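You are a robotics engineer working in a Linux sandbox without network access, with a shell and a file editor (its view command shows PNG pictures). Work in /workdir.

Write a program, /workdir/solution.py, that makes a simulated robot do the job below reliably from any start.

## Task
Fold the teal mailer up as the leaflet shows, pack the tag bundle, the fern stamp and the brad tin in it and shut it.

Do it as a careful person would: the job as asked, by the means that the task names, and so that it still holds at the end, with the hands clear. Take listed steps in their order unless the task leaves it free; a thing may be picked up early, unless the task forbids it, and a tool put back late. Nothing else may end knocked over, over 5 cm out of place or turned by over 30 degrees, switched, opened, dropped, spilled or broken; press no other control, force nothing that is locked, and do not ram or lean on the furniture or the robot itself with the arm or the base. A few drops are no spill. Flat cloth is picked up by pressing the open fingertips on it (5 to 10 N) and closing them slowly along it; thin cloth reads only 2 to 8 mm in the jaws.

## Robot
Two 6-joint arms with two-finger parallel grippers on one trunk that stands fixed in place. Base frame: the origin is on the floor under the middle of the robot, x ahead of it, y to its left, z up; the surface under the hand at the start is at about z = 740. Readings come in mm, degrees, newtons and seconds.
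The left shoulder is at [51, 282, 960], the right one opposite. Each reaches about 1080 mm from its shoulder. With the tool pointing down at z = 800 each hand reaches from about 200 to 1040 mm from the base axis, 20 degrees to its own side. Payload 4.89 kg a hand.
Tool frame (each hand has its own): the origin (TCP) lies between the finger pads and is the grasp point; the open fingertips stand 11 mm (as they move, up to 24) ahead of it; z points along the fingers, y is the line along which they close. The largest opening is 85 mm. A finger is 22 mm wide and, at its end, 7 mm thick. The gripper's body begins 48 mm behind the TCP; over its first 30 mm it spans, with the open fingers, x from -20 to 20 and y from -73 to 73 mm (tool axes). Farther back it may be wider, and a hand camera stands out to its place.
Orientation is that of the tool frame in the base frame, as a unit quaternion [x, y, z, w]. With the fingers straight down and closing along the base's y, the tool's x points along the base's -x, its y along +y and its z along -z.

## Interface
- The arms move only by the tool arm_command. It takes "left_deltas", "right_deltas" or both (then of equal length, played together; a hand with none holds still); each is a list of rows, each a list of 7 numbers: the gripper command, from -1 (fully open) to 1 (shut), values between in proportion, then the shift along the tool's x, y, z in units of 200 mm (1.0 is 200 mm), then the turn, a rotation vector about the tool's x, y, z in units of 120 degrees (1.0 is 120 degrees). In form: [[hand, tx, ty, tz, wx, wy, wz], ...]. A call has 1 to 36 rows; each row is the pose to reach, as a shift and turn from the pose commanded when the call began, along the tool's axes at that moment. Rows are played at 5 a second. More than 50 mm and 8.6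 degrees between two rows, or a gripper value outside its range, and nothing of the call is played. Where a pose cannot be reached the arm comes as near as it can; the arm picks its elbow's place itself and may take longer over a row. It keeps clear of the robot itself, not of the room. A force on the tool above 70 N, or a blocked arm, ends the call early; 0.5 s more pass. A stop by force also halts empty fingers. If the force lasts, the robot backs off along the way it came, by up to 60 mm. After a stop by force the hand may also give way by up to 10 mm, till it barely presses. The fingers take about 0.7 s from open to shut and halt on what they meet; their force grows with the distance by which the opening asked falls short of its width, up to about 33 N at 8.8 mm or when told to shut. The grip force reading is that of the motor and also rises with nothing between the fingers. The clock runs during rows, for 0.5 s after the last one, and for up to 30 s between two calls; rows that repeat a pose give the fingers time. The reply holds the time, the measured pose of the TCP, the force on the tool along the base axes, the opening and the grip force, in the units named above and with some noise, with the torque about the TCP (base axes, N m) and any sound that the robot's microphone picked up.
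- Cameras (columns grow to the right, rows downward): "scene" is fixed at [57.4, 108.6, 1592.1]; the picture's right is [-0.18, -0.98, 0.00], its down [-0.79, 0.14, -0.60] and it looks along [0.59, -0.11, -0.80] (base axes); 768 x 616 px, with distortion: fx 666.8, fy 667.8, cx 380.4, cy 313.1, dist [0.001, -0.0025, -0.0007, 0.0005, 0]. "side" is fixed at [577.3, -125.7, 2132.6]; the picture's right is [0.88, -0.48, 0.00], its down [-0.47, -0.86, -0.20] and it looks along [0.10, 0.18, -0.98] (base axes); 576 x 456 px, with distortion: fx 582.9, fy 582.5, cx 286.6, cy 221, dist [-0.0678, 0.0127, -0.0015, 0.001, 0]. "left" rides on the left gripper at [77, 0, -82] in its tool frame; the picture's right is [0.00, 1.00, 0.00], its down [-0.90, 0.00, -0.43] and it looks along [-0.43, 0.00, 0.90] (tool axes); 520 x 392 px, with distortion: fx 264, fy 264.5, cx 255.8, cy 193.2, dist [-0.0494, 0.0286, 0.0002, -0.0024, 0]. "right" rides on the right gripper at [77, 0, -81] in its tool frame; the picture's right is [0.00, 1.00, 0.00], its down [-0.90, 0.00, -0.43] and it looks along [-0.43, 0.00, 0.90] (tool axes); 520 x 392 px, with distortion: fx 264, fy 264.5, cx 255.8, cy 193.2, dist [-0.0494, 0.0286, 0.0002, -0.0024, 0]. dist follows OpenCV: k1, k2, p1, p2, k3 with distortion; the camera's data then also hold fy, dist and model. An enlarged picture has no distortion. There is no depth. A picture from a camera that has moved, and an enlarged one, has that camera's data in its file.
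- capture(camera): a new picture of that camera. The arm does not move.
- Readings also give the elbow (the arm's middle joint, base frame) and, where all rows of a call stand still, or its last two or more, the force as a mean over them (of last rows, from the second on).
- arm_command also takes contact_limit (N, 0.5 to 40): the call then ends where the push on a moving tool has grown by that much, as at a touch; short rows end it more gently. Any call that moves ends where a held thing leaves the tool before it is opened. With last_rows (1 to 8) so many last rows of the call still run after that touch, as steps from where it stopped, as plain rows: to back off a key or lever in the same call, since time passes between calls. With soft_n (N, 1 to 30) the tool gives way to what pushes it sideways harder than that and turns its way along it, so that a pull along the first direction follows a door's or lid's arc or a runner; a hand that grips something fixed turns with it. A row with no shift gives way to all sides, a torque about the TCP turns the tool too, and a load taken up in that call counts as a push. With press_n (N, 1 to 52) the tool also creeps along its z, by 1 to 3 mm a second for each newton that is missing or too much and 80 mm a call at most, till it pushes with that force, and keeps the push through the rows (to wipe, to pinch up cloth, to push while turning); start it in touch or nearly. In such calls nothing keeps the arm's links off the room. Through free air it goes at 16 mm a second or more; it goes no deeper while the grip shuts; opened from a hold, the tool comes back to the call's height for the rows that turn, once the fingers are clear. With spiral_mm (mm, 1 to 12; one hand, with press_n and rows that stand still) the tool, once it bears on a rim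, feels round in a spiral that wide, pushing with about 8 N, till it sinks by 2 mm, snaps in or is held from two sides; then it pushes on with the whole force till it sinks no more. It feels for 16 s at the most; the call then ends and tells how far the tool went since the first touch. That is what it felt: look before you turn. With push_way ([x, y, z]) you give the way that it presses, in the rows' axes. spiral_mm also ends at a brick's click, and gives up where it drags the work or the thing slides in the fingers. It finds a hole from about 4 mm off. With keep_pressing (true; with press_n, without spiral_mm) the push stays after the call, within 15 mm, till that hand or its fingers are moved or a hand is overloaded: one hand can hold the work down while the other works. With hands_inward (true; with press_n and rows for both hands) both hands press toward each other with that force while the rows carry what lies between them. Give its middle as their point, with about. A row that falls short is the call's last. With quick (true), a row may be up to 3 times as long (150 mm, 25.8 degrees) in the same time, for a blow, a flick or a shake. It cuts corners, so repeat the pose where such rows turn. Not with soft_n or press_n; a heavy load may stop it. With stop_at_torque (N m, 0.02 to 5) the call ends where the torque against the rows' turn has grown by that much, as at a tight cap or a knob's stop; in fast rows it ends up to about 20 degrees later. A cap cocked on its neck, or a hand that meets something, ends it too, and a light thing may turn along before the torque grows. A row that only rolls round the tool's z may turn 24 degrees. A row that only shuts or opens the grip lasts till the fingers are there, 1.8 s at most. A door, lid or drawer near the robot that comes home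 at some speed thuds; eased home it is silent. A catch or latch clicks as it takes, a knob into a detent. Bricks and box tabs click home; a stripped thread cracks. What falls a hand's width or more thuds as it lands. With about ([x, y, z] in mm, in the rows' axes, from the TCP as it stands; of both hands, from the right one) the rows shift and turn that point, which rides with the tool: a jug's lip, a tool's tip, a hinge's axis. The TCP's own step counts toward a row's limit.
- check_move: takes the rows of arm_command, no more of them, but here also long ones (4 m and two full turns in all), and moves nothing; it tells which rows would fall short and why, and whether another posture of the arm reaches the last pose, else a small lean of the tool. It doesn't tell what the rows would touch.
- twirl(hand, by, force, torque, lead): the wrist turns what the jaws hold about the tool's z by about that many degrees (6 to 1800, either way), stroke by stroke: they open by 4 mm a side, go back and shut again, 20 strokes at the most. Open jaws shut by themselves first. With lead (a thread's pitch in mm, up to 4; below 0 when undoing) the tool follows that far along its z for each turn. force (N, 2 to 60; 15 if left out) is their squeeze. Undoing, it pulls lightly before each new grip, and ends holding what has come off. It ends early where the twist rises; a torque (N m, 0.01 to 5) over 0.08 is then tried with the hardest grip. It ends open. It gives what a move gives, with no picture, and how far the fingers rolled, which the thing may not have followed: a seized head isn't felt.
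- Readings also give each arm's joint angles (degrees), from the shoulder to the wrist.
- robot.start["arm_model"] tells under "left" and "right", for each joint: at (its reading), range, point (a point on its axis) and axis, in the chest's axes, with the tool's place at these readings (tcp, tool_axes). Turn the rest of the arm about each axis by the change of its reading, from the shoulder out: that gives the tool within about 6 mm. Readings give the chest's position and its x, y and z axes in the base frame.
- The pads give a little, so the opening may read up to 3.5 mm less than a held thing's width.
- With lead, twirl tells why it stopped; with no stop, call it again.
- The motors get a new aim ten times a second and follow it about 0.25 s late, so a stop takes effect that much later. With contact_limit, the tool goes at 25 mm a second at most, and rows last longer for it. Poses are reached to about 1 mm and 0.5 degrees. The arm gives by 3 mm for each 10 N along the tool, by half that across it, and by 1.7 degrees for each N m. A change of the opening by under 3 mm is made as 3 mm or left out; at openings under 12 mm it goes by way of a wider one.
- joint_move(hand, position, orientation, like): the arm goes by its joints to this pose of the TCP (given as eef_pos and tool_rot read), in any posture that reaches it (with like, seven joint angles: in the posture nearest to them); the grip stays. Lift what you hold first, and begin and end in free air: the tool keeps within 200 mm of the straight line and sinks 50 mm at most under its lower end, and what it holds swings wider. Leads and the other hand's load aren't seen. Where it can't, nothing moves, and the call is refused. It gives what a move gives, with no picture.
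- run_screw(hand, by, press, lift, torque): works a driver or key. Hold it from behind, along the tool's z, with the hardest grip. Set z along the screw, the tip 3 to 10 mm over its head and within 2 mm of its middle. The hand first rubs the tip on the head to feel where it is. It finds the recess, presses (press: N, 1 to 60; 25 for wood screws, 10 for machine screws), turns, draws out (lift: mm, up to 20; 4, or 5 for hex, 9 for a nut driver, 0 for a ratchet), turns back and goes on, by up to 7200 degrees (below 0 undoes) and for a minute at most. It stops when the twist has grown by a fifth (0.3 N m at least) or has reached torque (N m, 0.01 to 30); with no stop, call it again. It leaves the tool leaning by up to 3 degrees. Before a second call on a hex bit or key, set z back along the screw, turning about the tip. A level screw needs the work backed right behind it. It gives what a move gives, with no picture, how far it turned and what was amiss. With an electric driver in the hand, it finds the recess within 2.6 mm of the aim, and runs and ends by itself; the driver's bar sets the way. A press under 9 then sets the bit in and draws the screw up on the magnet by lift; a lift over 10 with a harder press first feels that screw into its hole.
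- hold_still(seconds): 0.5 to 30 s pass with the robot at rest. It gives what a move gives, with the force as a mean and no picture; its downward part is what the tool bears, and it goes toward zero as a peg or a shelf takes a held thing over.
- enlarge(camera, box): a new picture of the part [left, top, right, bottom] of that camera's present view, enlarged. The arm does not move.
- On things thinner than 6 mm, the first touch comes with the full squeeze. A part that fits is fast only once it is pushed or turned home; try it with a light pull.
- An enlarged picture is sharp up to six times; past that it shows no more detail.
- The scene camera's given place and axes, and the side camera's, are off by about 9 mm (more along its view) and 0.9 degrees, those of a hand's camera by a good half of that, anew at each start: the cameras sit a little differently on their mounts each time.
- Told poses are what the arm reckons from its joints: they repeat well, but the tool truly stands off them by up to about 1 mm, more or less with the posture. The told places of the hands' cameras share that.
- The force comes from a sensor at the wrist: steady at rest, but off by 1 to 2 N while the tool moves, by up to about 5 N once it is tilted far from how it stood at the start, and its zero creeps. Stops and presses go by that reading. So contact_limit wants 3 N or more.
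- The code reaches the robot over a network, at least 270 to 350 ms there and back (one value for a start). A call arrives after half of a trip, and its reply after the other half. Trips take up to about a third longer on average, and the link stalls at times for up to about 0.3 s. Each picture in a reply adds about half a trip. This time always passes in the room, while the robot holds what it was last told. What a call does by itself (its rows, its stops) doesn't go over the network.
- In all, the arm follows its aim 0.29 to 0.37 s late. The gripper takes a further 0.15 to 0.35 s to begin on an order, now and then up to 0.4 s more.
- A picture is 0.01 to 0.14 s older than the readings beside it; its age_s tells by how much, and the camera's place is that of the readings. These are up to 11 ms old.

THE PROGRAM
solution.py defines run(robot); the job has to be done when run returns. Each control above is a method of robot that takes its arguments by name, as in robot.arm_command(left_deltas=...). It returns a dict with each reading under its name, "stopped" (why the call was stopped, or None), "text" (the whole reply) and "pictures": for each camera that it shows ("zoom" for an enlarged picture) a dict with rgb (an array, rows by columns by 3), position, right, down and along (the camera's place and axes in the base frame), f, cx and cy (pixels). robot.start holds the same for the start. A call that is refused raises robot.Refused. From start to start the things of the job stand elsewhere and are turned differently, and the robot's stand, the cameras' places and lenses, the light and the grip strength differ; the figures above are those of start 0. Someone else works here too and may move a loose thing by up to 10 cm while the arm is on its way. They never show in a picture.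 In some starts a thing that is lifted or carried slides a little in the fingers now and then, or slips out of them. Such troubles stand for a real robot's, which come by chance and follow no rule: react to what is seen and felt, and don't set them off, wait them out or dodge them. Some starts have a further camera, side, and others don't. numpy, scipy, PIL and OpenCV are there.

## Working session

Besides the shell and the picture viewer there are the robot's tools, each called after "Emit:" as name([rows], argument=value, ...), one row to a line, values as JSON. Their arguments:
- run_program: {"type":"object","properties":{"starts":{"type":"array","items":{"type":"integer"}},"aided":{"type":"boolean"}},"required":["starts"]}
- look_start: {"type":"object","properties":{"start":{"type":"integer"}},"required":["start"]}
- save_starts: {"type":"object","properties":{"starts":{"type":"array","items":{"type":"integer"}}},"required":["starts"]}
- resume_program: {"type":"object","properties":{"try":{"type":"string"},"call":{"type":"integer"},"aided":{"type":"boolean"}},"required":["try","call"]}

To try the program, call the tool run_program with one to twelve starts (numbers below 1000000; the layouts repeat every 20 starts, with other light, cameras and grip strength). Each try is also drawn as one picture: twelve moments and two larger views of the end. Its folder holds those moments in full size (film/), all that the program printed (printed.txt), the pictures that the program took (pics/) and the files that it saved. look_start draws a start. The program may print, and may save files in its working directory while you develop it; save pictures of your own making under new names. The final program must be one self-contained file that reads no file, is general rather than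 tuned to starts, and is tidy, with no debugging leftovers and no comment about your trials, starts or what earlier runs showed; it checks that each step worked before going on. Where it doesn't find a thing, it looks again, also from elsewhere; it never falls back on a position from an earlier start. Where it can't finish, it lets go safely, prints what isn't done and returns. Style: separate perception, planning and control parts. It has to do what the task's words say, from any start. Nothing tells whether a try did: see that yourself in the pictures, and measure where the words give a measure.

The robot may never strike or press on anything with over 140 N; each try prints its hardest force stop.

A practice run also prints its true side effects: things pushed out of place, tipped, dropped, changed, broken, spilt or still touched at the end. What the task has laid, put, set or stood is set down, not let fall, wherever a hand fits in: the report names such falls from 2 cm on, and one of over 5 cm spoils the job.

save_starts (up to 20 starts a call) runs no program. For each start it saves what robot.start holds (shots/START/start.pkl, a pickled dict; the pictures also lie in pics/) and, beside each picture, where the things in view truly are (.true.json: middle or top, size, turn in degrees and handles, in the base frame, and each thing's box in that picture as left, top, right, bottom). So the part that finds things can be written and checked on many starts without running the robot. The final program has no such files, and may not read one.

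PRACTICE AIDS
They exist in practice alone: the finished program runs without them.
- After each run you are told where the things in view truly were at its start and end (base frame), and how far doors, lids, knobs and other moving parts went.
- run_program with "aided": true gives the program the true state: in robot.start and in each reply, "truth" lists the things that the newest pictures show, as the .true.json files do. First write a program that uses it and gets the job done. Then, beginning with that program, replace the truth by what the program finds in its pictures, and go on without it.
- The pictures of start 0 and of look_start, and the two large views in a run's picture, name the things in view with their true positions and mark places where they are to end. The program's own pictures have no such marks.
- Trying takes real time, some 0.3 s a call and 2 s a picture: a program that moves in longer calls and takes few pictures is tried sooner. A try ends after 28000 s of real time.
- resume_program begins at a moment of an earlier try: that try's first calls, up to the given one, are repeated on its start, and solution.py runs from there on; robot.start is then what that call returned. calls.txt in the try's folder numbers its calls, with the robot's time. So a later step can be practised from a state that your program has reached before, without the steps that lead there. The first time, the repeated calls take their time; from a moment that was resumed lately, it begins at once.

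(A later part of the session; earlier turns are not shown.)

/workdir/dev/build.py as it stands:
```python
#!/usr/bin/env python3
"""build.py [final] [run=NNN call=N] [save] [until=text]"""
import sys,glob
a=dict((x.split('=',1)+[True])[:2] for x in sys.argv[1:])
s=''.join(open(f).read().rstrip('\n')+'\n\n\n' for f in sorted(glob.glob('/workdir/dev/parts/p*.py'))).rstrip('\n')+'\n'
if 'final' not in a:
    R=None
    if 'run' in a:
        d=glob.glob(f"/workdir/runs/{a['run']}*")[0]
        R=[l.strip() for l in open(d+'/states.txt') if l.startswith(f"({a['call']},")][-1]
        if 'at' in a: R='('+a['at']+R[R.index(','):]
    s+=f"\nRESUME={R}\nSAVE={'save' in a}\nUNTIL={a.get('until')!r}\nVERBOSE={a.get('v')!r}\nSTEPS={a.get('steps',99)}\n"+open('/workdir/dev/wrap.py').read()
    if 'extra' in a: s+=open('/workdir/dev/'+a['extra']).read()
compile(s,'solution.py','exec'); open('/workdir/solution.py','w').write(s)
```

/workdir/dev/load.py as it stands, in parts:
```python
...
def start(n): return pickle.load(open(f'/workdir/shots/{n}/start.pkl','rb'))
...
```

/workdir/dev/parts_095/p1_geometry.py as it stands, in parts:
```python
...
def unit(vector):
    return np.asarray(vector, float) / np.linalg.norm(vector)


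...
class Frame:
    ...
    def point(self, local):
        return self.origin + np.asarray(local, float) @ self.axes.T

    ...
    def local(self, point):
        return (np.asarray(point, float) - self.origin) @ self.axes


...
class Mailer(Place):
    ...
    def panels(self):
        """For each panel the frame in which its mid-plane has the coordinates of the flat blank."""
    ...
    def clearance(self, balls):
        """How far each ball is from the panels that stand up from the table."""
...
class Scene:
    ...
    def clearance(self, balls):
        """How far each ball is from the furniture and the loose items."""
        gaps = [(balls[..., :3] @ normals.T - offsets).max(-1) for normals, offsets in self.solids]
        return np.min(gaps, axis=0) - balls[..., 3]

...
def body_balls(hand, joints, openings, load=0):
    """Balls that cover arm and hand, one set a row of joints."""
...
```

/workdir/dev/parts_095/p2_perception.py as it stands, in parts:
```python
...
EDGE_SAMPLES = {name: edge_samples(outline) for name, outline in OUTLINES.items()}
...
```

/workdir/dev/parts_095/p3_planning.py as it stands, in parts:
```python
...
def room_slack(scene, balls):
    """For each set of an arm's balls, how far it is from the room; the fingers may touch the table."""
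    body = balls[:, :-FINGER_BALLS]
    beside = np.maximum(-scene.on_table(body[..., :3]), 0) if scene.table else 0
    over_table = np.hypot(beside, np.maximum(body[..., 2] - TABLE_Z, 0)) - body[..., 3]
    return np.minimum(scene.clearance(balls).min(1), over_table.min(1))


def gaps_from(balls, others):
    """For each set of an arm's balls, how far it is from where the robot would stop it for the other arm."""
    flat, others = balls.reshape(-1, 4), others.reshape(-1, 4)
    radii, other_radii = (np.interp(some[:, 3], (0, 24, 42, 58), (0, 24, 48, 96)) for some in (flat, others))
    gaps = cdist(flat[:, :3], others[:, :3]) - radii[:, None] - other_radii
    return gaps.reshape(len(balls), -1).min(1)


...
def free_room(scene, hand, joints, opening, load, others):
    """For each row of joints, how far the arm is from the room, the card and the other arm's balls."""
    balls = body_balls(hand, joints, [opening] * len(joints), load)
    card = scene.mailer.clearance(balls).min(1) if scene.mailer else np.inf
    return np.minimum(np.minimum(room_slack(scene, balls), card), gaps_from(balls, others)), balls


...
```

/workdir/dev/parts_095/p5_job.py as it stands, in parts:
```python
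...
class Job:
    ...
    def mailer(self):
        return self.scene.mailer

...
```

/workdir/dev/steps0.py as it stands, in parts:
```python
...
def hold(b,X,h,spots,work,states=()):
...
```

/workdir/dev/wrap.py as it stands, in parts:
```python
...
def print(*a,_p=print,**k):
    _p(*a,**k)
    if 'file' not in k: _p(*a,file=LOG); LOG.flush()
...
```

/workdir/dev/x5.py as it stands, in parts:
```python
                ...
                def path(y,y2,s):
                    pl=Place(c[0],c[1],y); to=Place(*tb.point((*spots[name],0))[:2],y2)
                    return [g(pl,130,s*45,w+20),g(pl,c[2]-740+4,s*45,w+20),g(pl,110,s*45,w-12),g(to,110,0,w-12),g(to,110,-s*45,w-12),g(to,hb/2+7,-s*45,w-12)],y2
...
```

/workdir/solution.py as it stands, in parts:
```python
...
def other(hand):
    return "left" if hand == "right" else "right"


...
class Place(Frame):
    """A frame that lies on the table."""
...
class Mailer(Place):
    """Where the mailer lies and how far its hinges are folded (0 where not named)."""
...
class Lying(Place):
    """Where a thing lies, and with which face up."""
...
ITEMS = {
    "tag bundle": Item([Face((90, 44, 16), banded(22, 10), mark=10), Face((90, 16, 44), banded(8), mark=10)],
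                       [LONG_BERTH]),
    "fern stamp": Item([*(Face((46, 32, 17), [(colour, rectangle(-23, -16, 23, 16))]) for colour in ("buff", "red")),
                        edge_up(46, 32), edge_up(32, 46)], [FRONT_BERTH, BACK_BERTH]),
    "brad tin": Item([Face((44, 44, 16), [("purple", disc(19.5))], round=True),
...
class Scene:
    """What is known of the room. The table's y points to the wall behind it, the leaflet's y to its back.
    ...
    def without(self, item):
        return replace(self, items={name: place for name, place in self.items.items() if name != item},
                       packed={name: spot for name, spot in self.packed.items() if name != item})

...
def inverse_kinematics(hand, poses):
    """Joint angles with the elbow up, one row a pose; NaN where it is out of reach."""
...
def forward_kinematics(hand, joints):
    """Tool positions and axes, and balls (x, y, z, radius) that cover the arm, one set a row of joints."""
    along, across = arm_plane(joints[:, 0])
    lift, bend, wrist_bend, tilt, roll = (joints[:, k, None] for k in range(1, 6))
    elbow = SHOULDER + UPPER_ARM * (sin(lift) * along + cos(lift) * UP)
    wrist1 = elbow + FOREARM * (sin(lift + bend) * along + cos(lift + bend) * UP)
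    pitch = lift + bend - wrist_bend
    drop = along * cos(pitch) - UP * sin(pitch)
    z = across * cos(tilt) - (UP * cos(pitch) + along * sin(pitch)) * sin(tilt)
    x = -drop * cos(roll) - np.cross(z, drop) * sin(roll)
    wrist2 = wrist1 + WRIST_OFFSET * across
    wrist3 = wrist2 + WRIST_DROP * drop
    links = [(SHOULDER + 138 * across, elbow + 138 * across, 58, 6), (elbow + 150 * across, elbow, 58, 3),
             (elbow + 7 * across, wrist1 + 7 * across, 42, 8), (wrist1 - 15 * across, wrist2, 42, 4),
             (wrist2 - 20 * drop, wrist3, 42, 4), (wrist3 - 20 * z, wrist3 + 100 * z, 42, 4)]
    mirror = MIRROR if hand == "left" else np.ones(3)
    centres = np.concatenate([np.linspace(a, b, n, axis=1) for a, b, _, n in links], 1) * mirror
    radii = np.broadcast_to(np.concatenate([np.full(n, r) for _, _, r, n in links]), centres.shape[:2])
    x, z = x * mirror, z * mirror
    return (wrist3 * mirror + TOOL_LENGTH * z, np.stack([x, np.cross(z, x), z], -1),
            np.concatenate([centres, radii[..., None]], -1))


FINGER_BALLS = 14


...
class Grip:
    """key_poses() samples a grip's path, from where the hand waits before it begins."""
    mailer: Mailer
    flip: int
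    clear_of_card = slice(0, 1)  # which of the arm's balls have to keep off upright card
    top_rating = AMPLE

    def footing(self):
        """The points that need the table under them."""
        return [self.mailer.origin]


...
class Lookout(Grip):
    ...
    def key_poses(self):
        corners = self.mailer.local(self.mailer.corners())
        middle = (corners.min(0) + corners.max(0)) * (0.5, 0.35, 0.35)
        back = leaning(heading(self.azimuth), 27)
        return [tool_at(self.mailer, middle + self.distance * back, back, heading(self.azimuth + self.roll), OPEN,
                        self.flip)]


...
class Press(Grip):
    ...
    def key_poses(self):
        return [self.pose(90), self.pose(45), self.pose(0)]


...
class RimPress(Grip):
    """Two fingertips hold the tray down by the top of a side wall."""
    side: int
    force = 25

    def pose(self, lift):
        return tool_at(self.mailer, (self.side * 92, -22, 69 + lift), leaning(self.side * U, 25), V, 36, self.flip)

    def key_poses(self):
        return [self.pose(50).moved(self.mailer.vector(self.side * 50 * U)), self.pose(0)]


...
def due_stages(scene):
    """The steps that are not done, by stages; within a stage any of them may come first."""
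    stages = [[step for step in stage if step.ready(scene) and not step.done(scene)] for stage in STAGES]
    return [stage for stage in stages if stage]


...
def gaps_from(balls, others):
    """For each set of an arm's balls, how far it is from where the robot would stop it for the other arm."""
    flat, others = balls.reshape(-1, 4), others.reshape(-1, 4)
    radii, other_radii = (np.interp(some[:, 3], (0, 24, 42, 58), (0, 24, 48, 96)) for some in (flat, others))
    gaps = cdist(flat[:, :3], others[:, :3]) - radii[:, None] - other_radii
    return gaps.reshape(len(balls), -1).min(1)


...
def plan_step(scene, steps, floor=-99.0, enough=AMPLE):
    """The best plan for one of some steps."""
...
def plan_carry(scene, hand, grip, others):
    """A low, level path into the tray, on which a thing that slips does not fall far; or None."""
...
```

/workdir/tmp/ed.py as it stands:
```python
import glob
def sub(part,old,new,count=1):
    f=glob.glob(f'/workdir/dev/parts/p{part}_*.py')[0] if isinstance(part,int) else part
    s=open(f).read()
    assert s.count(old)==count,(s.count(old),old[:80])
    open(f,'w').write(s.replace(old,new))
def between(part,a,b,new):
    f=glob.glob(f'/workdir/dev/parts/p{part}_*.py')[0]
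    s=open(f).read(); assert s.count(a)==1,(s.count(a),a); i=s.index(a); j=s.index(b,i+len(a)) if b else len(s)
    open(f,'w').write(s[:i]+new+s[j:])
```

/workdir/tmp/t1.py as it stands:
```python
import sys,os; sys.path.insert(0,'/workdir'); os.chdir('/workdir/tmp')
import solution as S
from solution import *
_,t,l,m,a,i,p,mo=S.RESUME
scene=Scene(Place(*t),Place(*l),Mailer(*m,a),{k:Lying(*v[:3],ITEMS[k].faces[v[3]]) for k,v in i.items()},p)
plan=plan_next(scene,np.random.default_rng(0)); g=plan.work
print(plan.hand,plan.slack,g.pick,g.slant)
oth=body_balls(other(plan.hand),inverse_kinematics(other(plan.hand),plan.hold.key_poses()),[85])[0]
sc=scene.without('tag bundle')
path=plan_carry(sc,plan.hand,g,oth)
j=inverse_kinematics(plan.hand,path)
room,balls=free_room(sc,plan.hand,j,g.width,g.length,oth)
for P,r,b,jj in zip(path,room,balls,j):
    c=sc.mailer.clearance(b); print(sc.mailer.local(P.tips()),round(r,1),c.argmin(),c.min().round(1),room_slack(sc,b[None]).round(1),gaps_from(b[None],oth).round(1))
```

```bash
cd /workdir; grep -E "^[0-9]" runs/097_start114/log.txt | cut -c1-150; cd runs/097_start114; ls pics | grep png | tail -5; python3 -c "
from PIL import Image
im=Image.open('film.png'); print(im.size); im.crop((0,600,1280,1000)).save('/workdir/tmp/a.png')"
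```

```text
0 14 111.8 [26.9, 55.2, 0.0, 56.7, 103.9, 80.8, -131.8] [  26.9   55.1   56.9  104.    81.  -131.7]
1 14 103.5 [27.4, 50.8, 0.0, 65.7, 110.8, 79.4, -118.8] [  27.4   50.8   65.8  110.9   79.4 -118.7]
2 15 87.4 [28.1, 47.0, 0.0, 73.8, 117.7, 78.4, -105.4] [  28.1   47.    73.8  117.7   78.4 -105.3]
3 18 69.8 [29.0, 43.6, 0.0, 81.2, 124.5, 78.0, -91.9] [ 29.   43.6  81.2 124.5  78.  -91.6]
4 16 44.3 [30.2, 40.6, 0.0, 87.8, 130.9, 78.3, -77.8] [ 30.2  40.7  87.8 131.   78.3 -77.6]
5 17 25.9 [31.9, 38.1, 0.0, 93.7, 137.2, 79.2, -63.2] [ 31.8  38.1  93.6 137.1  79.2 -63.3]
6 17 18.1 [31.1, 35.1, 0.0, 100.1, 142.8, 80.5, -51.5] [ 31.2  35.1  99.9 142.5  80.6 -51.4]
7 17 19.5 [30.6, 32.4, 0.0, 105.9, 147.8, 82.2, -39.6] [ 30.6  32.4 105.6 147.3  82.3 -39.5]
472_left.png
485_left.png
486_right.png
487_scene.png
488_side.png
(1280, 1000)
```

View /workdir/tmp/a.png

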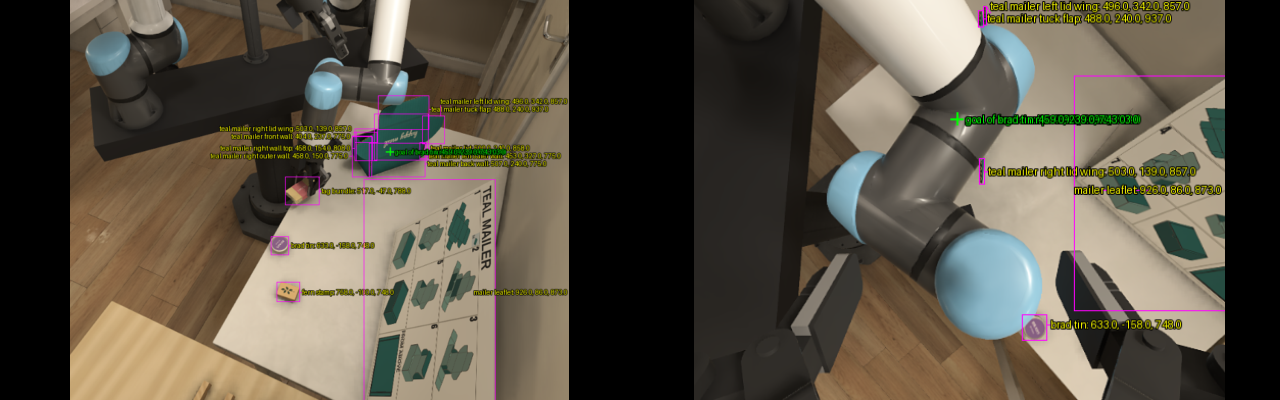

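```bash
cd /workdir; cat >> tmp/t1.py <<'EOF'
print()
m=sc.mailer
pts=np.vstack([m.panels[n].point(EDGE_SAMPLES[n][0]) for n in ('tuck','lid',('wing',1))])
for k in (5,6,7):
    b=balls[k]; c=b[17,:3]; ax=unit(b[20,:3]-b[17,:3]); d=pts-c; q=d[np.linalg.norm(d,axis=1).argmin()]
    print(k,m.local(c),m.local(c+q),'axial',round(q@ax-15,1),'radial',np.linalg.norm(q-(q@ax)*ax).round(1))
EOF
python3 tmp/t1.py | tail -3; python3 - <<'EOF'
import pickle,glob
s=pickle.load(open(sorted(glob.glob('/workdir/shots/*/start.pkl'))[0],'rb'))
for j in s['arm_model']['right']['joints'] if 'joints' in s['arm_model']['right'] else s['arm_model']['right'].items(): print(j)
EOF
```

```text
5 [ 76.9  76.  293.8] [ 53.4  52.3 226.4] axial -20.2 radial 75.0
6 [ 52.2  52.3 290.2] [ 46.4  52.3 228. ] axial -19.7 radial 62.3
7 [ 30.1  29.2 287.1] [ 27.8  52.3 228. ] axial -30.0 radial 61.7
('at', [11.12, 21.76, 0.0, 83.52, 105.29, 90.06, 11.03])
('range', [[-170.0, 170.0], [-95.0, 112.0], [0.0, 0.0], [2.0, 164.0], [-66.0, 273.0], [-170.0, 170.0], [-175.0, 175.0]])
('point', [[60.0, -420.0, 0.0], [33.4, -284.6, 0.0], [33.4, -284.6, 0.0], [213.2, -382.7, 394.7], [584.3, -309.8, 291.4], [559.8, -185.2, 291.4], [657.9, -166.0, 191.4]])
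('axis', [[0.0, 0.0, 1.0], [-0.1929, 0.9812, 0.0], [0.0, 0.0, 0.0], [-0.1929, 0.9812, 0.0], [0.1929, -0.9812, 0.0], [-0.9812, -0.1929, 0.0], [0.0002, -0.001, -1.0]])
('slides', [False, False, False, False, False, False, False])
('tcp', [658.0, -166.2, 49.4])
('tool_axes', [[-1.0, -0.0016, -0.0002], [-0.0016, 1.0, -0.001], [0.0002, -0.001, -1.0]])
```

```bash
cd /workdir; python3 dev/build.py; cp solution.py tmp/old_sol.py; cat > tmp/e2.py <<'EOF'
import sys; sys.path.insert(0,'tmp')
from ed import *
sub(1,'''             (elbow + 7 * across, wrist1 + 7 * across, 42, 8), (wrist1 - 15 * across, wrist2, 42, 4),
             (wrist2 - 20 * drop, wrist3, 42, 4), (wrist3 - 20 * z, wrist3 + 100 * z, 42, 4)]''','''             (elbow + 7 * across, wrist1 + 7 * across, 42, 8), (wrist1 - 12 * across, wrist1, 62, 1),
             (wrist1 + 35 * across, wrist2, 42, 3), (wrist2 - 20 * drop, wrist3, 42, 4),
             (wrist3 - 20 * z, wrist3 + 100 * z, 42, 4)]''')
sub(1,'''FINGER_BALLS = 14
''','''ARM_BALLS, FINGER_BALLS = 29, 14
SHYNESS = np.repeat([38, 6, 0], [9, 21, 17])  # how far beyond each ball the robot keeps the other arm off
''')
sub(3,'''    flat, others = balls.reshape(-1, 4), others.reshape(-1, 4)
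    radii, other_radii = (np.interp(some[:, 3], (0, 24, 42, 58), (0, 24, 48, 96)) for some in (flat, others))
    gaps = cdist(flat[:, :3], others[:, :3]) - radii[:, None] - other_radii
''','''    radii, other_radii = ((some[..., 3] + SHYNESS).ravel() for some in (balls, others))
    gaps = cdist(balls[..., :3].reshape(-1, 3), others[..., :3].reshape(-1, 3)) - radii[:, None] - other_radii
''')
sub(3,"clear_of_card = slice(0, 1)  #","clear_of_card = slice(ARM_BALLS)  #")
EOF
python3 tmp/e2.py; python3 dev/build.py; cp solution.py tmp/new_sol.py; cat > tmp/t2.py <<'EOF'
import sys,os,glob,time; os.chdir('/workdir/tmp'); sys.path.insert(0,'.')
import old_sol as O,new_sol as N,numpy as np
def sc(S,r):
    _,t,l,m,a,i,p,mo=r
    return S.Scene(S.Place(*t),S.Place(*l),S.Mailer(*m,a),{k:S.Lying(*v[:3],S.ITEMS[k].faces[v[3]]) for k,v in i.items()},p)
n=0
for f in sorted(glob.glob('/workdir/runs/095*/states.txt')+glob.glob('/workdir/runs/084*/states.txt')):
    for line in open(f):
        r=eval(line); a,b=sc(O,r),sc(N,r)
        if not O.due_stages(a): continue
        p,q=O.plan_step(a,O.due_stages(a)[0]),N.plan_step(b,N.due_stages(b)[0]); n+=1
        if p.slack>=18 and q.slack<18 or (p.slack>=18 and q.slack<p.slack-8): print(f[-19:-11],r[0],p.step,p.hand,round(p.slack),'->',q.step,q.hand,round(q.slack))
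print(n)
EOF
time python3 tmp/t2.py
```

```text
start100 213 raise the back wall and roll a side wall in left 28 -> raise the back wall and roll a side wall in left -38
start102 200 raise the back wall and roll a side wall in left 28 -> raise the back wall and roll a side wall in left -38
start103 222 raise the back wall and roll a side wall in left 20 -> raise the back wall and roll a side wall in left -38
start104 254 raise the back wall and roll a side wall in left 25 -> raise the back wall and roll a side wall in left -38
start105 237 raise the back wall and roll a side wall in left 19 -> raise the back wall and roll a side wall in left -38
start106 192 raise the back wall and roll a side wall in left 28 -> raise the back wall and roll a side wall in left -38
start107 235 raise the back wall and roll a side wall in left 24 -> raise the back wall and roll a side wall in right -38
start107 628 bend the tuck flap left 26 -> bend the tuck flap left 6
start108 209 raise the back wall and roll a side wall in left 28 -> raise the back wall and roll a side wall in left -38
start109 208 raise the back wall and roll a side wall in left 24 -> raise the back wall and roll a side wall in left -38
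start118 206 raise the back wall and roll a side wall in left 21 -> raise the back wall and roll a side wall in left -38
start118 564 raise the back wall and roll a side wall in left 21 -> raise the back wall and roll a side wall in left -38
start119 213 raise the back wall and roll a side wall in left 28 -> raise the back wall and roll a side wall in left -38
start110 212 raise the back wall and roll a side wall in left 28 -> raise the back wall and roll a side wall in left -38
start111 219 raise the back wall and roll a side wall in left 24 -> raise the back wall and roll a side wall in left -38
start112 216 raise the back wall and roll a side wall in left 28 -> raise the back wall and roll a side wall in left -38
start113 227 raise the back wall and roll a side wall in left 25 -> raise the back wall and roll a side wall in left -38
start114 208 raise the back wall and roll a side wall in left 20 -> raise the back wall and roll a side wall in left -38
start115 212 raise the back wall and roll a side wall in left 28 -> raise the back wall and roll a side wall in left -38
start116 210 raise the back wall and roll a side wall in left 28 -> raise the back wall and roll a side wall in left -38
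start117 222 raise the back wall and roll a side wall in left 19 -> raise the back wall and roll a side wall in left -38
start120 210 raise the back wall and roll a side wall in left 25 -> raise the back wall and roll a side wall in left -38
start138 207 raise the back wall and roll a side wall in left 21 -> raise the back wall and roll a side wall in left -38
start139 217 raise the back wall and roll a side wall in left 28 -> raise the back wall and roll a side wall in left -38
436
real	0m15.833s
user	0m15.973s
sys	0m0.051s
```

```bash
cd /workdir; python3 - <<'EOF'
import sys; sys.path.insert(0,'tmp')
from ed import *
sub(3,'''    side: int
    STROKES =''','''    side: int
    clear_of_card = slice(1)  # the wall gives way as the arm comes
    STROKES =''')
EOF
python3 dev/build.py; cp solution.py tmp/new_sol.py; python3 tmp/t2.py; python3 dev/build.py run=095_start114 call=419 steps=1 v=pack; python3 tmp/t1.py 2>&1 | head -24
```

```text
start107 628 bend the tuck flap left 26 -> bend the tuck flap left 6
start116 210 raise the back wall and roll a side wall in left 28 -> raise the back wall and roll a side wall in left 11
436
left 30.0 Place(x=np.float64(672.27), y=np.float64(-86.21), yaw=112.0) 0
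[312.1 192.4  43.9] 22.3 14 112.1 [22.3] [48.1]
[311.7 165.9  43.9] 22.3 14 104.3 [22.3] [66.2]
[311.3 139.4  43.9] 22.3 17 91.4 [22.3] [68.1]
[311.  112.9  43.9] 28.1 17 65.6 [28.1] [63.8]
[310.6  86.4  43.9] 36.8 17 41.6 [36.8] [65.6]
[310.2  59.8  43.9] 21.4 17 21.4 [52.7] [68.2]
[289.6  39.   43.9] 8.2 17 8.2 [73.2] [62.7]
[268.9  18.2  43.9] 6.9 17 6.9 [97.] [52.7]
[248.2  -2.6  43.9] 17.0 17 17.0 [97.] [55.]
[227.6 -23.4  43.9] 34.9 17 34.9 [97.] [48.9]
[206.9 -44.2  45.9] 46.9 44 46.9 [97.] [48.3]
[186.2 -65.   70.6] 39.6 46 50.3 [97.] [39.6]
[165.5 -85.8  88.4] 49.3 46 49.3 [97.] [51.2]
[ 144.8 -106.6   93.9] 51.8 40 51.8 [97.] [76.7]
[ 124.1 -127.5   88.8] 54.9 40 54.9 [97.] [107.4]
[ 103.4 -148.3   71.2] 61.7 39 61.7 [82.4] [141.9]
[  82.6 -169.1   46.6] 57.8 39 72.6 [57.8] [178.5]
[  61.9 -189.9   43.9] 55.1 39 91.8 [55.1] [205.]
[  53.1 -164.9   51.8] 63.0 39 65.5 [63.] [186.2]
[  44.2 -139.9   83.1] 46.9 39 46.9 [94.3] [159.2]
[  35.3 -114.8   93.9] 33.0 39 33.0 [97.] [139.9]
[ 26.5 -89.8  93.9] 20.3 39 20.3 [97.] [131.7]
[ 17.7 -64.8  93.9] 20.1 39 20.1 [97.] [127.]
```

```bash
cd /workdir; python3 - <<'EOF'
import sys; sys.path.insert(0,'tmp')
from ed import *
sub(3,'''    """For each row of joints, how far the arm is from the room, the card and the other arm's balls."""
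    balls = body_balls(hand, joints, [opening] * len(joints), load)
    card = scene.mailer.clearance(balls).min(1) if scene.mailer else np.inf
    return np.minimum(np.minimum(room_slack(scene, balls), card), gaps_from(balls, others)), balls
''','''    """For each row of joints, how far the arm is from the room, the card and the other arm's balls; and its balls."""
    balls = body_balls(hand, joints, [opening] * len(joints), load)
    gaps = [room_slack(scene, balls), gaps_from(balls, others)]
    if scene.mailer:
        card = scene.mailer.clearance(balls)
        gaps += [card.min(1), card[:, :ARM_BALLS].min(1) - 12]
    return np.min(gaps, axis=0), balls
''')
EOF
python3 dev/build.py run=095_start114 call=419 steps=1 v=pack; python3 tmp/t1.py 2>&1 | head -5
```

```text
left 30.0 Place(x=np.float64(672.27), y=np.float64(-86.21), yaw=112.0) 0
Traceback (most recent call last):
  File "/workdir/tmp/t1.py", line 11, in <module>
    j=inverse_kinematics(plan.hand,path)
  File "/workdir/solution.py", line 437, in inverse_kinematics
```

```bash
cd /workdir; cp solution.py tmp/new_sol.py; cat > tmp/t3.py <<'EOF'
import sys,os,glob,time; os.chdir('/workdir/tmp'); sys.path.insert(0,'.')
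import old_sol as O,new_sol as N,numpy as np
def sc(S,r):
    _,t,l,m,a,i,p,mo=r
    return S.Scene(S.Place(*t),S.Place(*l),S.Mailer(*m,a),{k:S.Lying(*v[:3],S.ITEMS[k].faces[v[3]]) for k,v in i.items()},p)
n=0
for f in sorted(glob.glob('/workdir/runs/095*/states.txt')+glob.glob('/workdir/runs/084*/states.txt')):
    for line in open(f):
        r=eval(line); out=[]
        for S in (O,N):
            a=sc(S,r); d=S.due_stages(a)
            if not d or not isinstance(d[0][0],S.Pack): break
            t=time.time(); p=S.plan_step(a,d[0]); h=S.other(p.hand)
            oth=S.body_balls(h,S.inverse_kinematics(h,p.hold.key_poses()),[85])[0]
            c=S.plan_carry(a.without(p.step.name),p.hand,p.work,oth)
            out+=[p.hand,round(p.slack),len(c) if c else None,round(time.time()-t,1)]
        if out:
            n+=1
            if None in out or out[2]!=out[6] or out[0]!=out[4]: print(f[-19:-11],r[0],p.step,out)
print(n)
EOF
python3 tmp/t3.py
```

```text
start114 419 pack the tag bundle ['left', 30, 19, 1.4, 'left', 30, None, 2.8]
78
```

```bash
cd /workdir; rm -rf dev/parts_098; cp -r dev/parts dev/parts_098; python3 dev/build.py final; awk 'length>120' solution.py; python3 -m pyflakes solution.py 2>&1 | head; python3 dev/build.py
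```

```text
python3.13: No module named pyflakes
```

Emit:
run_program(starts=[142,143,144,145,146,147,148,149,150,151,152,153], aided=true)

```text
start 142: the program ran to its end; ended at 1586 s after 633 calls; force stops 0; side effects: none; picture: runs/098_start142/film.png
truly, at the start (base frame, mm): teal mailer middle [543.0, 150.0, 741.0], turned -21.0 degrees; tag bundle middle [816.0, -104.0, 748.0], turned 56.0 degrees; teal mailer inside top [545.0, 154.0, 743.0], turned -21.0 degrees; fern stamp middle [905.0, 7.0, 748.0], turned 88.0 degrees; brad tin middle [859.0, -204.0, 748.0], turned 42.0 degrees; teal mailer lid middle [603.0, 307.0, 741.0], turned to -0.0 degrees (shut 90.0, open 0.0); teal mailer tuck flap middle [631.0, 382.0, 741.0], turned to -0.0 degrees (shut 90.0, open 0.0); teal mailer left lid wing middle [508.0, 343.0, 741.0], turned to 0.0 degrees (shut 90.0, open 0.0); teal mailer right lid wing middle [698.0, 271.0, 741.0], turned to 0.0 degrees (shut 90.0, open 0.0); teal mailer back wall middle [573.0, 230.0, 741.0], turned to -0.0 degrees (shut 90.0, open 0.0); teal mailer right front ear middle [614.0, 34.0, 741.0], turned to -0.0 degrees (shut 90.0, open 0.0); teal mailer left back ear middle [472.0, 266.0, 741.0], turned to 0.0 degrees (shut 90.0, open 0.0); teal mailer right back ear middle [673.0, 190.0, 741.0], turned to 0.0 degrees (shut 90.0, open 0.0); teal mailer front wall middle [513.0, 71.0, 741.0], turned to 0.0 degrees (shut 90.0, open 0.0); door lever middle [573.0, 731.0, 1021.0], turned to -0.0 degrees (shut 0.0, open 40.0); teal mailer left outer wall middle [429.0, 193.0, 741.0], turned to -0.0 degrees (shut 90.0, open 0.0)
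truly, at the end (base frame, mm): teal mailer right wall top middle [622.0, 51.0, 809.0], turned to 85.3 degrees (shut 90.0, open 0.0); teal mailer left wall top middle [551.0, 205.0, 809.0], turned to 88.1 degrees (shut 90.0, open 0.0); teal mailer right lid wing middle [620.0, 60.0, 782.0], turned to 91.8 degrees (shut 90.0, open 0.0); teal mailer lid middle [587.0, 128.0, 806.0], turned to 91.5 degrees (shut 90.0, open 0.0); teal mailer left lid wing middle [557.0, 197.0, 782.0], turned to 93.1 degrees (shut 90.0, open 0.0); teal mailer right inner wall middle [621.0, 54.0, 776.0], turned to 94.1 degrees (shut 90.0, open 0.0); teal mailer right outer wall middle [624.0, 48.0, 775.0], turned to 89.6 degrees (shut 90.0, open 0.0); teal mailer left outer wall middle [549.0, 208.0, 775.0], turned to 89.6 degrees (shut 90.0, open 0.0); teal mailer left inner wall middle [552.0, 202.0, 776.0], turned to 91.3 degrees (shut 90.0, open 0.0); teal mailer front wall middle [540.0, 106.0, 775.0], turned to 89.3 degrees (shut 90.0, open 0.0); teal mailer tuck flap middle [542.0, 107.0, 774.0], turned to 88.1 degrees (shut 90.0, open 0.0); teal mailer back wall middle [633.0, 149.0, 775.0], turned to 91.1 degrees (shut 90.0, open 0.0)
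truly, parts that move: teal mailer lid turns from 90 (shut) to 0 (open) degrees: -0 at the start, -2.1 to 91.5 on the way, 91.5 at the end; teal mailer tuck flap turns from 90 (shut) to 0 (open) degrees: -0 at the start, -1.2 to 115.7 on the way, 88.1 at the end; teal mailer left lid wing turns from 90 (shut) to 0 (open) degrees: 0 at the start, -1.2 to 162.4 on the way, 93.1 at the end; teal mailer right lid wing turns from 90 (shut) to 0 (open) degrees: 0 at the start, 0 to 162.8 on the way, 91.8 at the end; teal mailer back wall turns from 90 (shut) to 0 (open) degrees: -0 at the start, -0.2 to 91.1 on the way, 91.1 at the end; teal mailer right front ear turns from 90 (shut) to 0 (open) degrees: -0 at the start, -44.2 to 146.5 on the way, 89.4 at the end; teal mailer left back ear turns from 90 (shut) to 0 (open) degrees: 0 at the start, 0 to 169 on the way, 89.4 at the end; teal mailer right back ear turns from 90 (shut) to 0 (open) degrees: 0 at the start, 0 to 169.6 on the way, 89.5 at the end
DONE

start 143: the program ran to its end; ended at 1743 s after 679 calls; force stops 0; side effects: none; picture: runs/098_start143/film.png
truly, at the start (base frame, mm): teal mailer middle [648.0, 160.0, 741.0], turned -68.0 degrees; tag bundle middle [610.0, -126.0, 748.0], turned -115.0 degrees; teal mailer inside top [651.0, 161.0, 743.0], turned -68.0 degrees; fern stamp middle [606.0, -30.0, 748.0], turned 63.0 degrees; brad tin middle [699.0, -194.0, 748.0], turned -16.0 degrees; teal mailer left back ear middle [685.0, 290.0, 741.0], turned to 0.0 degrees (shut 90.0, open 0.0); teal mailer left outer wall middle [602.0, 273.0, 741.0], turned to -0.0 degrees (shut 90.0, open 0.0); teal mailer left wall top middle [589.0, 307.0, 741.0], turned to -0.0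 degrees (shut 90.0, open 0.0); teal mailer left inner wall middle [575.0, 340.0, 741.0], turned to -0.0 degrees (shut 90.0, open 0.0); teal mailer left lid wing middle [766.0, 316.0, 741.0], turned to 0.0 degrees (shut 90.0, open 0.0); teal mailer left front ear middle [530.0, 228.0, 741.0], turned to -0.0 degrees (shut 90.0, open 0.0); teal mailer back wall middle [727.0, 191.0, 741.0], turned to -0.0 degrees (shut 90.0, open 0.0); teal mailer lid middle [804.0, 222.0, 741.0], turned to -0.0 degrees (shut 90.0, open 0.0); teal mailer front wall middle [569.0, 128.0, 741.0], turned to 0.0 degrees (shut 90.0, open 0.0); teal mailer right back ear middle [765.0, 91.0, 741.0], turned to 0.0 degrees (shut 90.0, open 0.0); teal mailer tuck flap middle [878.0, 252.0, 741.0], turned to -0.0 degrees (shut 90.0, open 0.0)
truly, at the end (base frame, mm): teal mailer middle [649.0, 197.0, 741.0], turned -75.0 degrees; teal mailer right wall top middle [670.0, 114.0, 809.0], turned to 86.9 degrees (shut 90.0, open 0.0); teal mailer left wall top middle [627.0, 279.0, 809.0], turned to 86.5 degrees (shut 90.0, open 0.0); teal mailer right lid wing middle [670.0, 123.0, 782.0], turned to 92.1 degrees (shut 90.0, open 0.0); teal mailer left lid wing middle [631.0, 271.0, 782.0], turned to 92.2 degrees (shut 90.0, open 0.0); teal mailer lid middle [649.0, 197.0, 806.0], turned to 91.5 degrees (shut 90.0, open 0.0); teal mailer right outer wall middle [671.0, 111.0, 775.0], turned to 89.6 degrees (shut 90.0, open 0.0); teal mailer right inner wall middle [669.0, 118.0, 776.0], turned to 92.5 degrees (shut 90.0, open 0.0); teal mailer right front ear middle [642.0, 107.0, 774.0], turned to 89.4 degrees (shut 90.0, open 0.0); teal mailer left outer wall middle [626.0, 282.0, 775.0], turned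 to 89.6 degrees (shut 90.0, open 0.0); teal mailer left inner wall middle [628.0, 275.0, 776.0], turned to 92.9 degrees (shut 90.0, open 0.0); teal mailer front wall middle [598.0, 183.0, 775.0], turned to 89.3 degrees (shut 90.0, open 0.0); teal mailer tuck flap middle [601.0, 184.0, 774.0], turned to 88.2 degrees (shut 90.0, open 0.0); teal mailer back wall middle [698.0, 209.0, 775.0], turned to 91.1 degrees (shut 90.0, open 0.0); mailer leaflet middle [882.0, -145.0, 873.0], turned -100.0 degrees
truly, parts that move: teal mailer left back ear turns from 90 (shut) to 0 (open) degrees: 0 at the start, 0 to 170.8 on the way, 89.5 at the end; teal mailer left outer wall turns from 90 (shut) to 0 (open) degrees: -0 at the start, -0.1 to 90.4 on the way, 89.6 at the end; teal mailer left wall top turns from 90 (shut) to 0 (open) degrees: -0 at the start, -0.1 to 99 on the way, 86.5 at the end; teal mailer left inner wall turns from 90 (shut) to 0 (open) degrees: -0 at the start, -0 to 108.3 on the way, 92.9 at the end; teal mailer left lid wing turns from 90 (shut) to 0 (open) degrees: 0 at the start, 0 to 162.1 on the way, 92.2 at the end; teal mailer left front ear turns from 90 (shut) to 0 (open) degrees: -0 at the start, -37.6 to 147.2 on the way, 89.4 at the end; teal mailer back wall turns from 90 (shut) to 0 (open) degrees: -0 at the start, -0.1 to 91.1 on the way, 91.1 at the end; teal mailer lid turns from 90 (shut) to 0 (open) degrees: -0 at the start, -0.9 to 91.5 on the way, 91.5 at the end
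trouble with 'pack the brad tin': stopped in row 10 (right hand): the held thing left the tool; the commanded pose is now the measured one
DONE

start 144: the program ran to its end; ended at 1959 s after 711 calls; force stops 0; side effects: none; picture: runs/098_start144/film.png
truly, at the start (base frame, mm): teal mailer middle [337.0, -216.0, 741.0], turned -63.0 degrees; tag bundle middle [404.0, -516.0, 748.0], turned -95.0 degrees; teal mailer inside top [340.0, -215.0, 743.0], turned -63.0 degrees; fern stamp middle [359.0, -612.0, 748.0], turned -32.0 degrees; brad tin middle [308.0, -544.0, 748.0], turned -75.0 degrees; notched top rail middle [245.0, -970.0, 752.0], turned 0.0 degrees; notched top rail middle [300.0, -970.0, 752.0], turned 0.0 degrees; yellow fence card middle [373.0, -970.0, 803.0], turned -90.0 degrees; blue sky card middle [409.0, -970.0, 803.0], turned -90.0 degrees; teal mailer tuck flap middle [558.0, -105.0, 741.0], turned to -0.0 degrees (shut 90.0, open 0.0); cream arch card middle [445.0, -970.0, 803.0], turned -90.0 degrees; teal mailer left lid wing middle [441.0, -50.0, 741.0], turned to 0.0 degrees (shut 90.0, open 0.0); teal mailer lid middle [487.0, -141.0, 741.0], turned to -0.0 degrees (shut 90.0, open 0.0); card rack middle [410.0, -970.0, 749.0], turned -90.0 degrees; teal mailer right lid wing middle [532.0, -232.0, 741.0], turned to 0.0 degrees (shut 90.0, open 0.0); teal mailer left back ear middle [363.0, -83.0, 741.0], turned to 0.0 degrees (shut 90.0, open 0.0)
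truly, at the end (base frame, mm): teal mailer right wall top middle [455.0, -205.0, 809.0], turned to 90.1 degrees (shut 90.0, open 0.0); teal mailer left wall top middle [492.0, -39.0, 809.0], turned to 89.0 degrees (shut 90.0, open 0.0); teal mailer right lid wing middle [459.0, -196.0, 782.0], turned to 93.4 degrees (shut 90.0, open 0.0); teal mailer left lid wing middle [492.0, -47.0, 782.0], turned to 91.1 degrees (shut 90.0, open 0.0); teal mailer lid middle [474.0, -122.0, 806.0], turned to 91.5 degrees (shut 90.0, open 0.0); teal mailer right outer wall middle [454.0, -208.0, 775.0], turned to 89.6 degrees (shut 90.0, open 0.0); teal mailer right inner wall middle [456.0, -201.0, 776.0], turned to 89.3 degrees (shut 90.0, open 0.0); teal mailer left outer wall middle [493.0, -35.0, 775.0], turned to 89.6 degrees (shut 90.0, open 0.0); teal mailer left inner wall middle [491.0, -42.0, 776.0], turned to 90.4 degrees (shut 90.0, open 0.0); teal mailer left front ear middle [464.0, -32.0, 774.0], turned to 89.4 degrees (shut 90.0, open 0.0); teal mailer front wall middle [423.0, -110.0, 775.0], turned to 89.3 degrees (shut 90.0, open 0.0); teal mailer tuck flap middle [426.0, -111.0, 774.0], turned to 88.1 degrees (shut 90.0, open 0.0); teal mailer back wall middle [523.0, -133.0, 775.0], turned to 91.1 degrees (shut 90.0, open 0.0); door lever middle [772.0, 212.0, 1021.0], turned to -0.0 degrees (shut 0.0, open 40.0)
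truly, parts that move: teal mailer tuck flap turns from 90 (shut) to 0 (open) degrees: -0 at the start, -1.5 to 112.2 on the way, 88.1 at the end; teal mailer left lid wing turns from 90 (shut) to 0 (open) degrees: 0 at the start, 0 to 158.3 on the way, 91.1 at the end; teal mailer lid turns from 90 (shut) to 0 (open) degrees: -0 at the start, -3.4 to 91.5 on the way, 91.5 at the end; teal mailer right lid wing turns from 90 (shut) to 0 (open) degrees: 0 at the start, -0.6 to 164.9 on the way, 93.4 at the end; teal mailer left back ear turns from 90 (shut) to 0 (open) degrees: 0 at the start, 0 to 169.8 on the way, 89.4 at the end; door turns from 0 (shut) to 100 (open) degrees: 0 at the start, 0 to 0 on the way, 0 at the end; teal mailer right wall top turns from 90 (shut) to 0 (open) degrees: -0 at the start, -0 to 99.7 on the way, 90.1 at the end; teal mailer right inner wall turns from 90 (shut) to 0 (open) degrees: -0 at the start, -0 to 110 on the way, 89.3 at the end
DONE

start 145: the program ran to its end; ended at 1682 s after 681 calls; force stops 0; side effects: none; picture: runs/098_start145/film.png
truly, at the start (base frame, mm): teal mailer middle [534.0, 199.0, 741.0], turned -8.0 degrees; tag bundle middle [749.0, -34.0, 748.0], turned 69.0 degrees; teal mailer inside top [534.0, 203.0, 743.0], turned -8.0 degrees; fern stamp middle [690.0, 57.0, 748.0], turned -24.0 degrees; brad tin middle [854.0, -153.0, 748.0], turned -26.0 degrees; teal mailer back wall middle [546.0, 284.0, 741.0], turned to -0.0 degrees (shut 90.0, open 0.0); teal mailer left back ear middle [439.0, 298.0, 741.0], turned to 0.0 degrees (shut 90.0, open 0.0); teal mailer lid middle [558.0, 366.0, 741.0], turned to -0.0 degrees (shut 90.0, open 0.0); teal mailer left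 lid wing middle [458.0, 380.0, 741.0], turned to 0.0 degrees (shut 90.0, open 0.0); teal mailer left outer wall middle [413.0, 217.0, 741.0], turned to -0.0 degrees (shut 90.0, open 0.0); teal mailer right back ear middle [652.0, 267.0, 741.0], turned to 0.0 degrees (shut 90.0, open 0.0); teal mailer right lid wing middle [659.0, 351.0, 741.0], turned to 0.0 degrees (shut 90.0, open 0.0); teal mailer left wall top middle [377.0, 222.0, 741.0], turned to -0.0 degrees (shut 90.0, open 0.0); teal mailer right outer wall middle [655.0, 182.0, 741.0], turned to -0.0 degrees (shut 90.0, open 0.0); teal mailer front wall middle [522.0, 116.0, 741.0], turned to 0.0 degrees (shut 90.0, open 0.0); teal mailer tuck flap middle [570.0, 445.0, 741.0], turned to -0.0 degrees (shut 90.0, open 0.0)
truly, at the end (base frame, mm): teal mailer left wall top middle [517.0, 254.0, 809.0], turned to 89.7 degrees (shut 90.0, open 0.0); teal mailer right wall top middle [526.0, 84.0, 809.0], turned to 88.4 degrees (shut 90.0, open 0.0); teal mailer left lid wing middle [520.0, 245.0, 782.0], turned to 90.5 degrees (shut 90.0, open 0.0); teal mailer right lid wing middle [528.0, 93.0, 782.0], turned to 91.9 degrees (shut 90.0, open 0.0); teal mailer lid middle [522.0, 169.0, 806.0], turned to 91.5 degrees (shut 90.0, open 0.0); teal mailer left outer wall middle [517.0, 257.0, 775.0], turned to 89.6 degrees (shut 90.0, open 0.0); teal mailer right outer wall middle [527.0, 80.0, 775.0], turned to 89.6 degrees (shut 90.0, open 0.0); teal mailer left inner wall middle [517.0, 250.0, 776.0], turned to 89.7 degrees (shut 90.0, open 0.0); teal mailer right inner wall middle [526.0, 87.0, 776.0], turned to 91.0 degrees (shut 90.0, open 0.0); teal mailer front wall middle [470.0, 166.0, 775.0], turned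 to 89.3 degrees (shut 90.0, open 0.0); teal mailer tuck flap middle [473.0, 166.0, 774.0], turned to 88.1 degrees (shut 90.0, open 0.0); teal mailer back wall middle [573.0, 171.0, 775.0], turned to 91.1 degrees (shut 90.0, open 0.0)
truly, parts that move: teal mailer back wall turns from 90 (shut) to 0 (open) degrees: -0 at the start, -0 to 91.1 on the way, 91.1 at the end; teal mailer left back ear turns from 90 (shut) to 0 (open) degrees: 0 at the start, 0 to 168.8 on the way, 89.4 at the end; teal mailer lid turns from 90 (shut) to 0 (open) degrees: -0 at the start, -3.7 to 91.5 on the way, 91.5 at the end; teal mailer left lid wing turns from 90 (shut) to 0 (open) degrees: 0 at the start, 0 to 160.2 on the way, 90.5 at the end; teal mailer left outer wall turns from 90 (shut) to 0 (open) degrees: -0 at the start, -0 to 90.4 on the way, 89.6 at the end; teal mailer right back ear turns from 90 (shut) to 0 (open) degrees: 0 at the start, 0 to 170.1 on the way, 89.4 at the end; teal mailer right lid wing turns from 90 (shut) to 0 (open) degrees: 0 at the start, -1.5 to 161.1 on the way, 91.9 at the end; teal mailer left wall top turns from 90 (shut) to 0 (open) degrees: -0 at the start, -0.1 to 99.4 on the way, 89.7 at the end
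DONE

start 146: the program ran to its end; ended at 1659 s after 645 calls; force stops 0; side effects: none; picture: runs/098_start146/film.png
truly, at the start (base frame, mm): teal mailer middle [490.0, 84.0, 741.0], turned -64.0 degrees; tag bundle middle [918.0, -214.0, 748.0], turned -37.0 degrees; teal mailer inside top [494.0, 85.0, 743.0], turned -64.0 degrees; fern stamp middle [774.0, -119.0, 748.0], turned -18.0 degrees; brad tin middle [704.0, -171.0, 748.0], turned -141.0 degrees; teal mailer left lid wing middle [597.0, 248.0, 741.0], turned to 0.0 degrees (shut 90.0, open 0.0); teal mailer lid middle [642.0, 157.0, 741.0], turned to -0.0 degrees (shut 90.0, open 0.0); teal mailer tuck flap middle [714.0, 191.0, 741.0], turned to -0.0 degrees (shut 90.0, open 0.0); teal mailer left back ear middle [519.0, 217.0, 741.0], turned to 0.0 degrees (shut 90.0, open 0.0); teal mailer back wall middle [567.0, 121.0, 741.0], turned to -0.0 degrees (shut 90.0, open 0.0); teal mailer left outer wall middle [437.0, 193.0, 741.0], turned to -0.0 degrees (shut 90.0, open 0.0); teal mailer right lid wing middle [686.0, 65.0, 741.0], turned to 0.0 degrees (shut 90.0, open 0.0); teal mailer left wall top middle [421.0, 227.0, 741.0], turned to -0.0 degrees (shut 90.0, open 0.0); teal mailer left inner wall middle [406.0, 259.0, 741.0], turned to -0.0 degrees (shut 90.0, open 0.0); teal mailer right back ear middle [612.0, 23.0, 741.0], turned to 0.0 degrees (shut 90.0, open 0.0); teal mailer right inner wall middle [575.0, -92.0, 741.0], turned to -0.0 degrees (shut 90.0, open 0.0)
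truly, at the end (base frame, mm): teal mailer middle [539.0, 60.0, 741.0], turned -83.0 degrees; teal mailer right wall top middle [548.0, -24.0, 809.0], turned to 88.0 degrees (shut 90.0, open 0.0); teal mailer left wall top middle [529.0, 145.0, 809.0], turned to 86.0 degrees (shut 90.0, open 0.0); teal mailer right lid wing middle [549.0, -16.0, 782.0], turned to 90.6 degrees (shut 90.0, open 0.0); teal mailer left lid wing middle [532.0, 136.0, 782.0], turned to 91.6 degrees (shut 90.0, open 0.0); teal mailer lid middle [539.0, 60.0, 806.0], turned to 91.5 degrees (shut 90.0, open 0.0); teal mailer right outer wall middle [549.0, -28.0, 775.0], turned to 89.6 degrees (shut 90.0, open 0.0); teal mailer right inner wall middle [548.0, -20.0, 776.0], turned to 91.3 degrees (shut 90.0, open 0.0); teal mailer left outer wall middle [529.0, 148.0, 775.0], turned to 89.6 degrees (shut 90.0, open 0.0); teal mailer left inner wall middle [529.0, 141.0, 776.0], turned to 93.3 degrees (shut 90.0, open 0.0); teal mailer left front ear middle [500.0, 142.0, 774.0], turned to 89.4 degrees (shut 90.0, open 0.0); teal mailer front wall middle [487.0, 54.0, 775.0], turned to 89.3 degrees (shut 90.0, open 0.0); teal mailer tuck flap middle [490.0, 55.0, 774.0], turned to 88.1 degrees (shut 90.0, open 0.0); teal mailer back wall middle [589.0, 66.0, 775.0], turned to 91.1 degrees (shut 90.0, open 0.0)
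truly, parts that move: teal mailer left lid wing turns from 90 (shut) to 0 (open) degrees: 0 at the start, 0 to 159.6 on the way, 91.6 at the end; teal mailer lid turns from 90 (shut) to 0 (open) degrees: -0 at the start, -2.8 to 91.5 on the way, 91.5 at the end; teal mailer tuck flap turns from 90 (shut) to 0 (open) degrees: -0 at the start, -1.5 to 114.6 on the way, 88.1 at the end; teal mailer left back ear turns from 90 (shut) to 0 (open) degrees: 0 at the start, 0 to 167.7 on the way, 89.5 at the end; teal mailer back wall turns from 90 (shut) to 0 (open) degrees: -0 at the start, -0 to 91.1 on the way, 91.1 at the end; teal mailer left outer wall turns from 90 (shut) to 0 (open) degrees: -0 at the start, -0 to 90.4 on the way, 89.6 at the end; teal mailer right lid wing turns from 90 (shut) to 0 (open) degrees: 0 at the start, -1.3 to 161.3 on the way, 90.6 at the end; teal mailer left wall top turns from 90 (shut) to 0 (open) degrees: -0 at the start, -0.1 to 98.9 on the way, 86 at the end
DONE

start 147: the program ran to its end; ended at 1940 s after 695 calls; force stops 0; side effects: none; picture: runs/098_start147/film.png
truly, at the start (base frame, mm): teal mailer middle [448.0, -138.0, 741.0], turned -54.0 degrees; tag bundle middle [515.0, -580.0, 748.0], turned -130.0 degrees; teal mailer inside top [451.0, -136.0, 743.0], turned -54.0 degrees; fern stamp middle [361.0, -415.0, 748.0], turned -1.0 degrees; brad tin middle [489.0, -411.0, 748.0], turned -78.0 degrees; mailer leaflet middle [728.0, -554.0, 873.0], turned -93.0 degrees; teal mailer lid middle [584.0, -40.0, 741.0], turned to -0.0 degrees (shut 90.0, open 0.0); teal mailer left lid wing middle [524.0, 43.0, 741.0], turned to 0.0 degrees (shut 90.0, open 0.0); teal mailer back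 wall middle [517.0, -88.0, 741.0], turned to -0.0 degrees (shut 90.0, open 0.0); teal mailer tuck flap middle [649.0, 7.0, 741.0], turned to -0.0 degrees (shut 90.0, open 0.0); teal mailer left back ear middle [452.0, -2.0, 741.0], turned to 0.0 degrees (shut 90.0, open 0.0); teal mailer right lid wing middle [643.0, -122.0, 741.0], turned to 0.0 degrees (shut 90.0, open 0.0); teal mailer right back ear middle [578.0, -177.0, 741.0], turned to 0.0 degrees (shut 90.0, open 0.0); teal mailer left outer wall middle [376.0, -39.0, 741.0], turned to -0.0 degrees (shut 90.0, open 0.0); teal mailer left wall top middle [355.0, -9.0, 741.0], turned to -0.0 degrees (shut 90.0, open 0.0); teal mailer right inner wall middle [562.0, -296.0, 741.0], turned to -0.0 degrees (shut 90.0, open 0.0)
truly, at the end (base frame, mm): teal mailer middle [479.0, -174.0, 741.0], turned -22.0 degrees; teal mailer right wall top middle [558.0, -206.0, 808.0], turned to 90.5 degrees (shut 90.0, open 0.0); teal mailer left wall top middle [400.0, -142.0, 809.0], turned to 88.1 degrees (shut 90.0, open 0.0); teal mailer right lid wing middle [551.0, -201.0, 782.0], turned to 90.5 degrees (shut 90.0, open 0.0); teal mailer lid middle [479.0, -174.0, 806.0], turned to 91.5 degrees (shut 90.0, open 0.0); teal mailer left lid wing middle [409.0, -144.0, 782.0], turned to 92.4 degrees (shut 90.0, open 0.0); teal mailer right outer wall middle [561.0, -207.0, 775.0], turned to 89.6 degrees (shut 90.0, open 0.0); teal mailer right inner wall middle [555.0, -204.0, 776.0], turned to 88.9 degrees (shut 90.0, open 0.0); teal mailer left outer wall middle [397.0, -141.0, 775.0], turned to 89.6 degrees (shut 90.0, open 0.0); teal mailer left inner wall middle [404.0, -143.0, 776.0], turned to 91.3 degrees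 (shut 90.0, open 0.0); teal mailer left front ear middle [389.0, -169.0, 774.0], turned to 89.4 degrees (shut 90.0, open 0.0); teal mailer back wall middle [498.0, -127.0, 775.0], turned to 91.1 degrees (shut 90.0, open 0.0); teal mailer front wall middle [460.0, -222.0, 775.0], turned to 89.3 degrees (shut 90.0, open 0.0); teal mailer tuck flap middle [461.0, -219.0, 774.0], turned to 88.2 degrees (shut 90.0, open 0.0); mailer leaflet middle [728.0, -554.0, 873.0], turned -93.0 degrees
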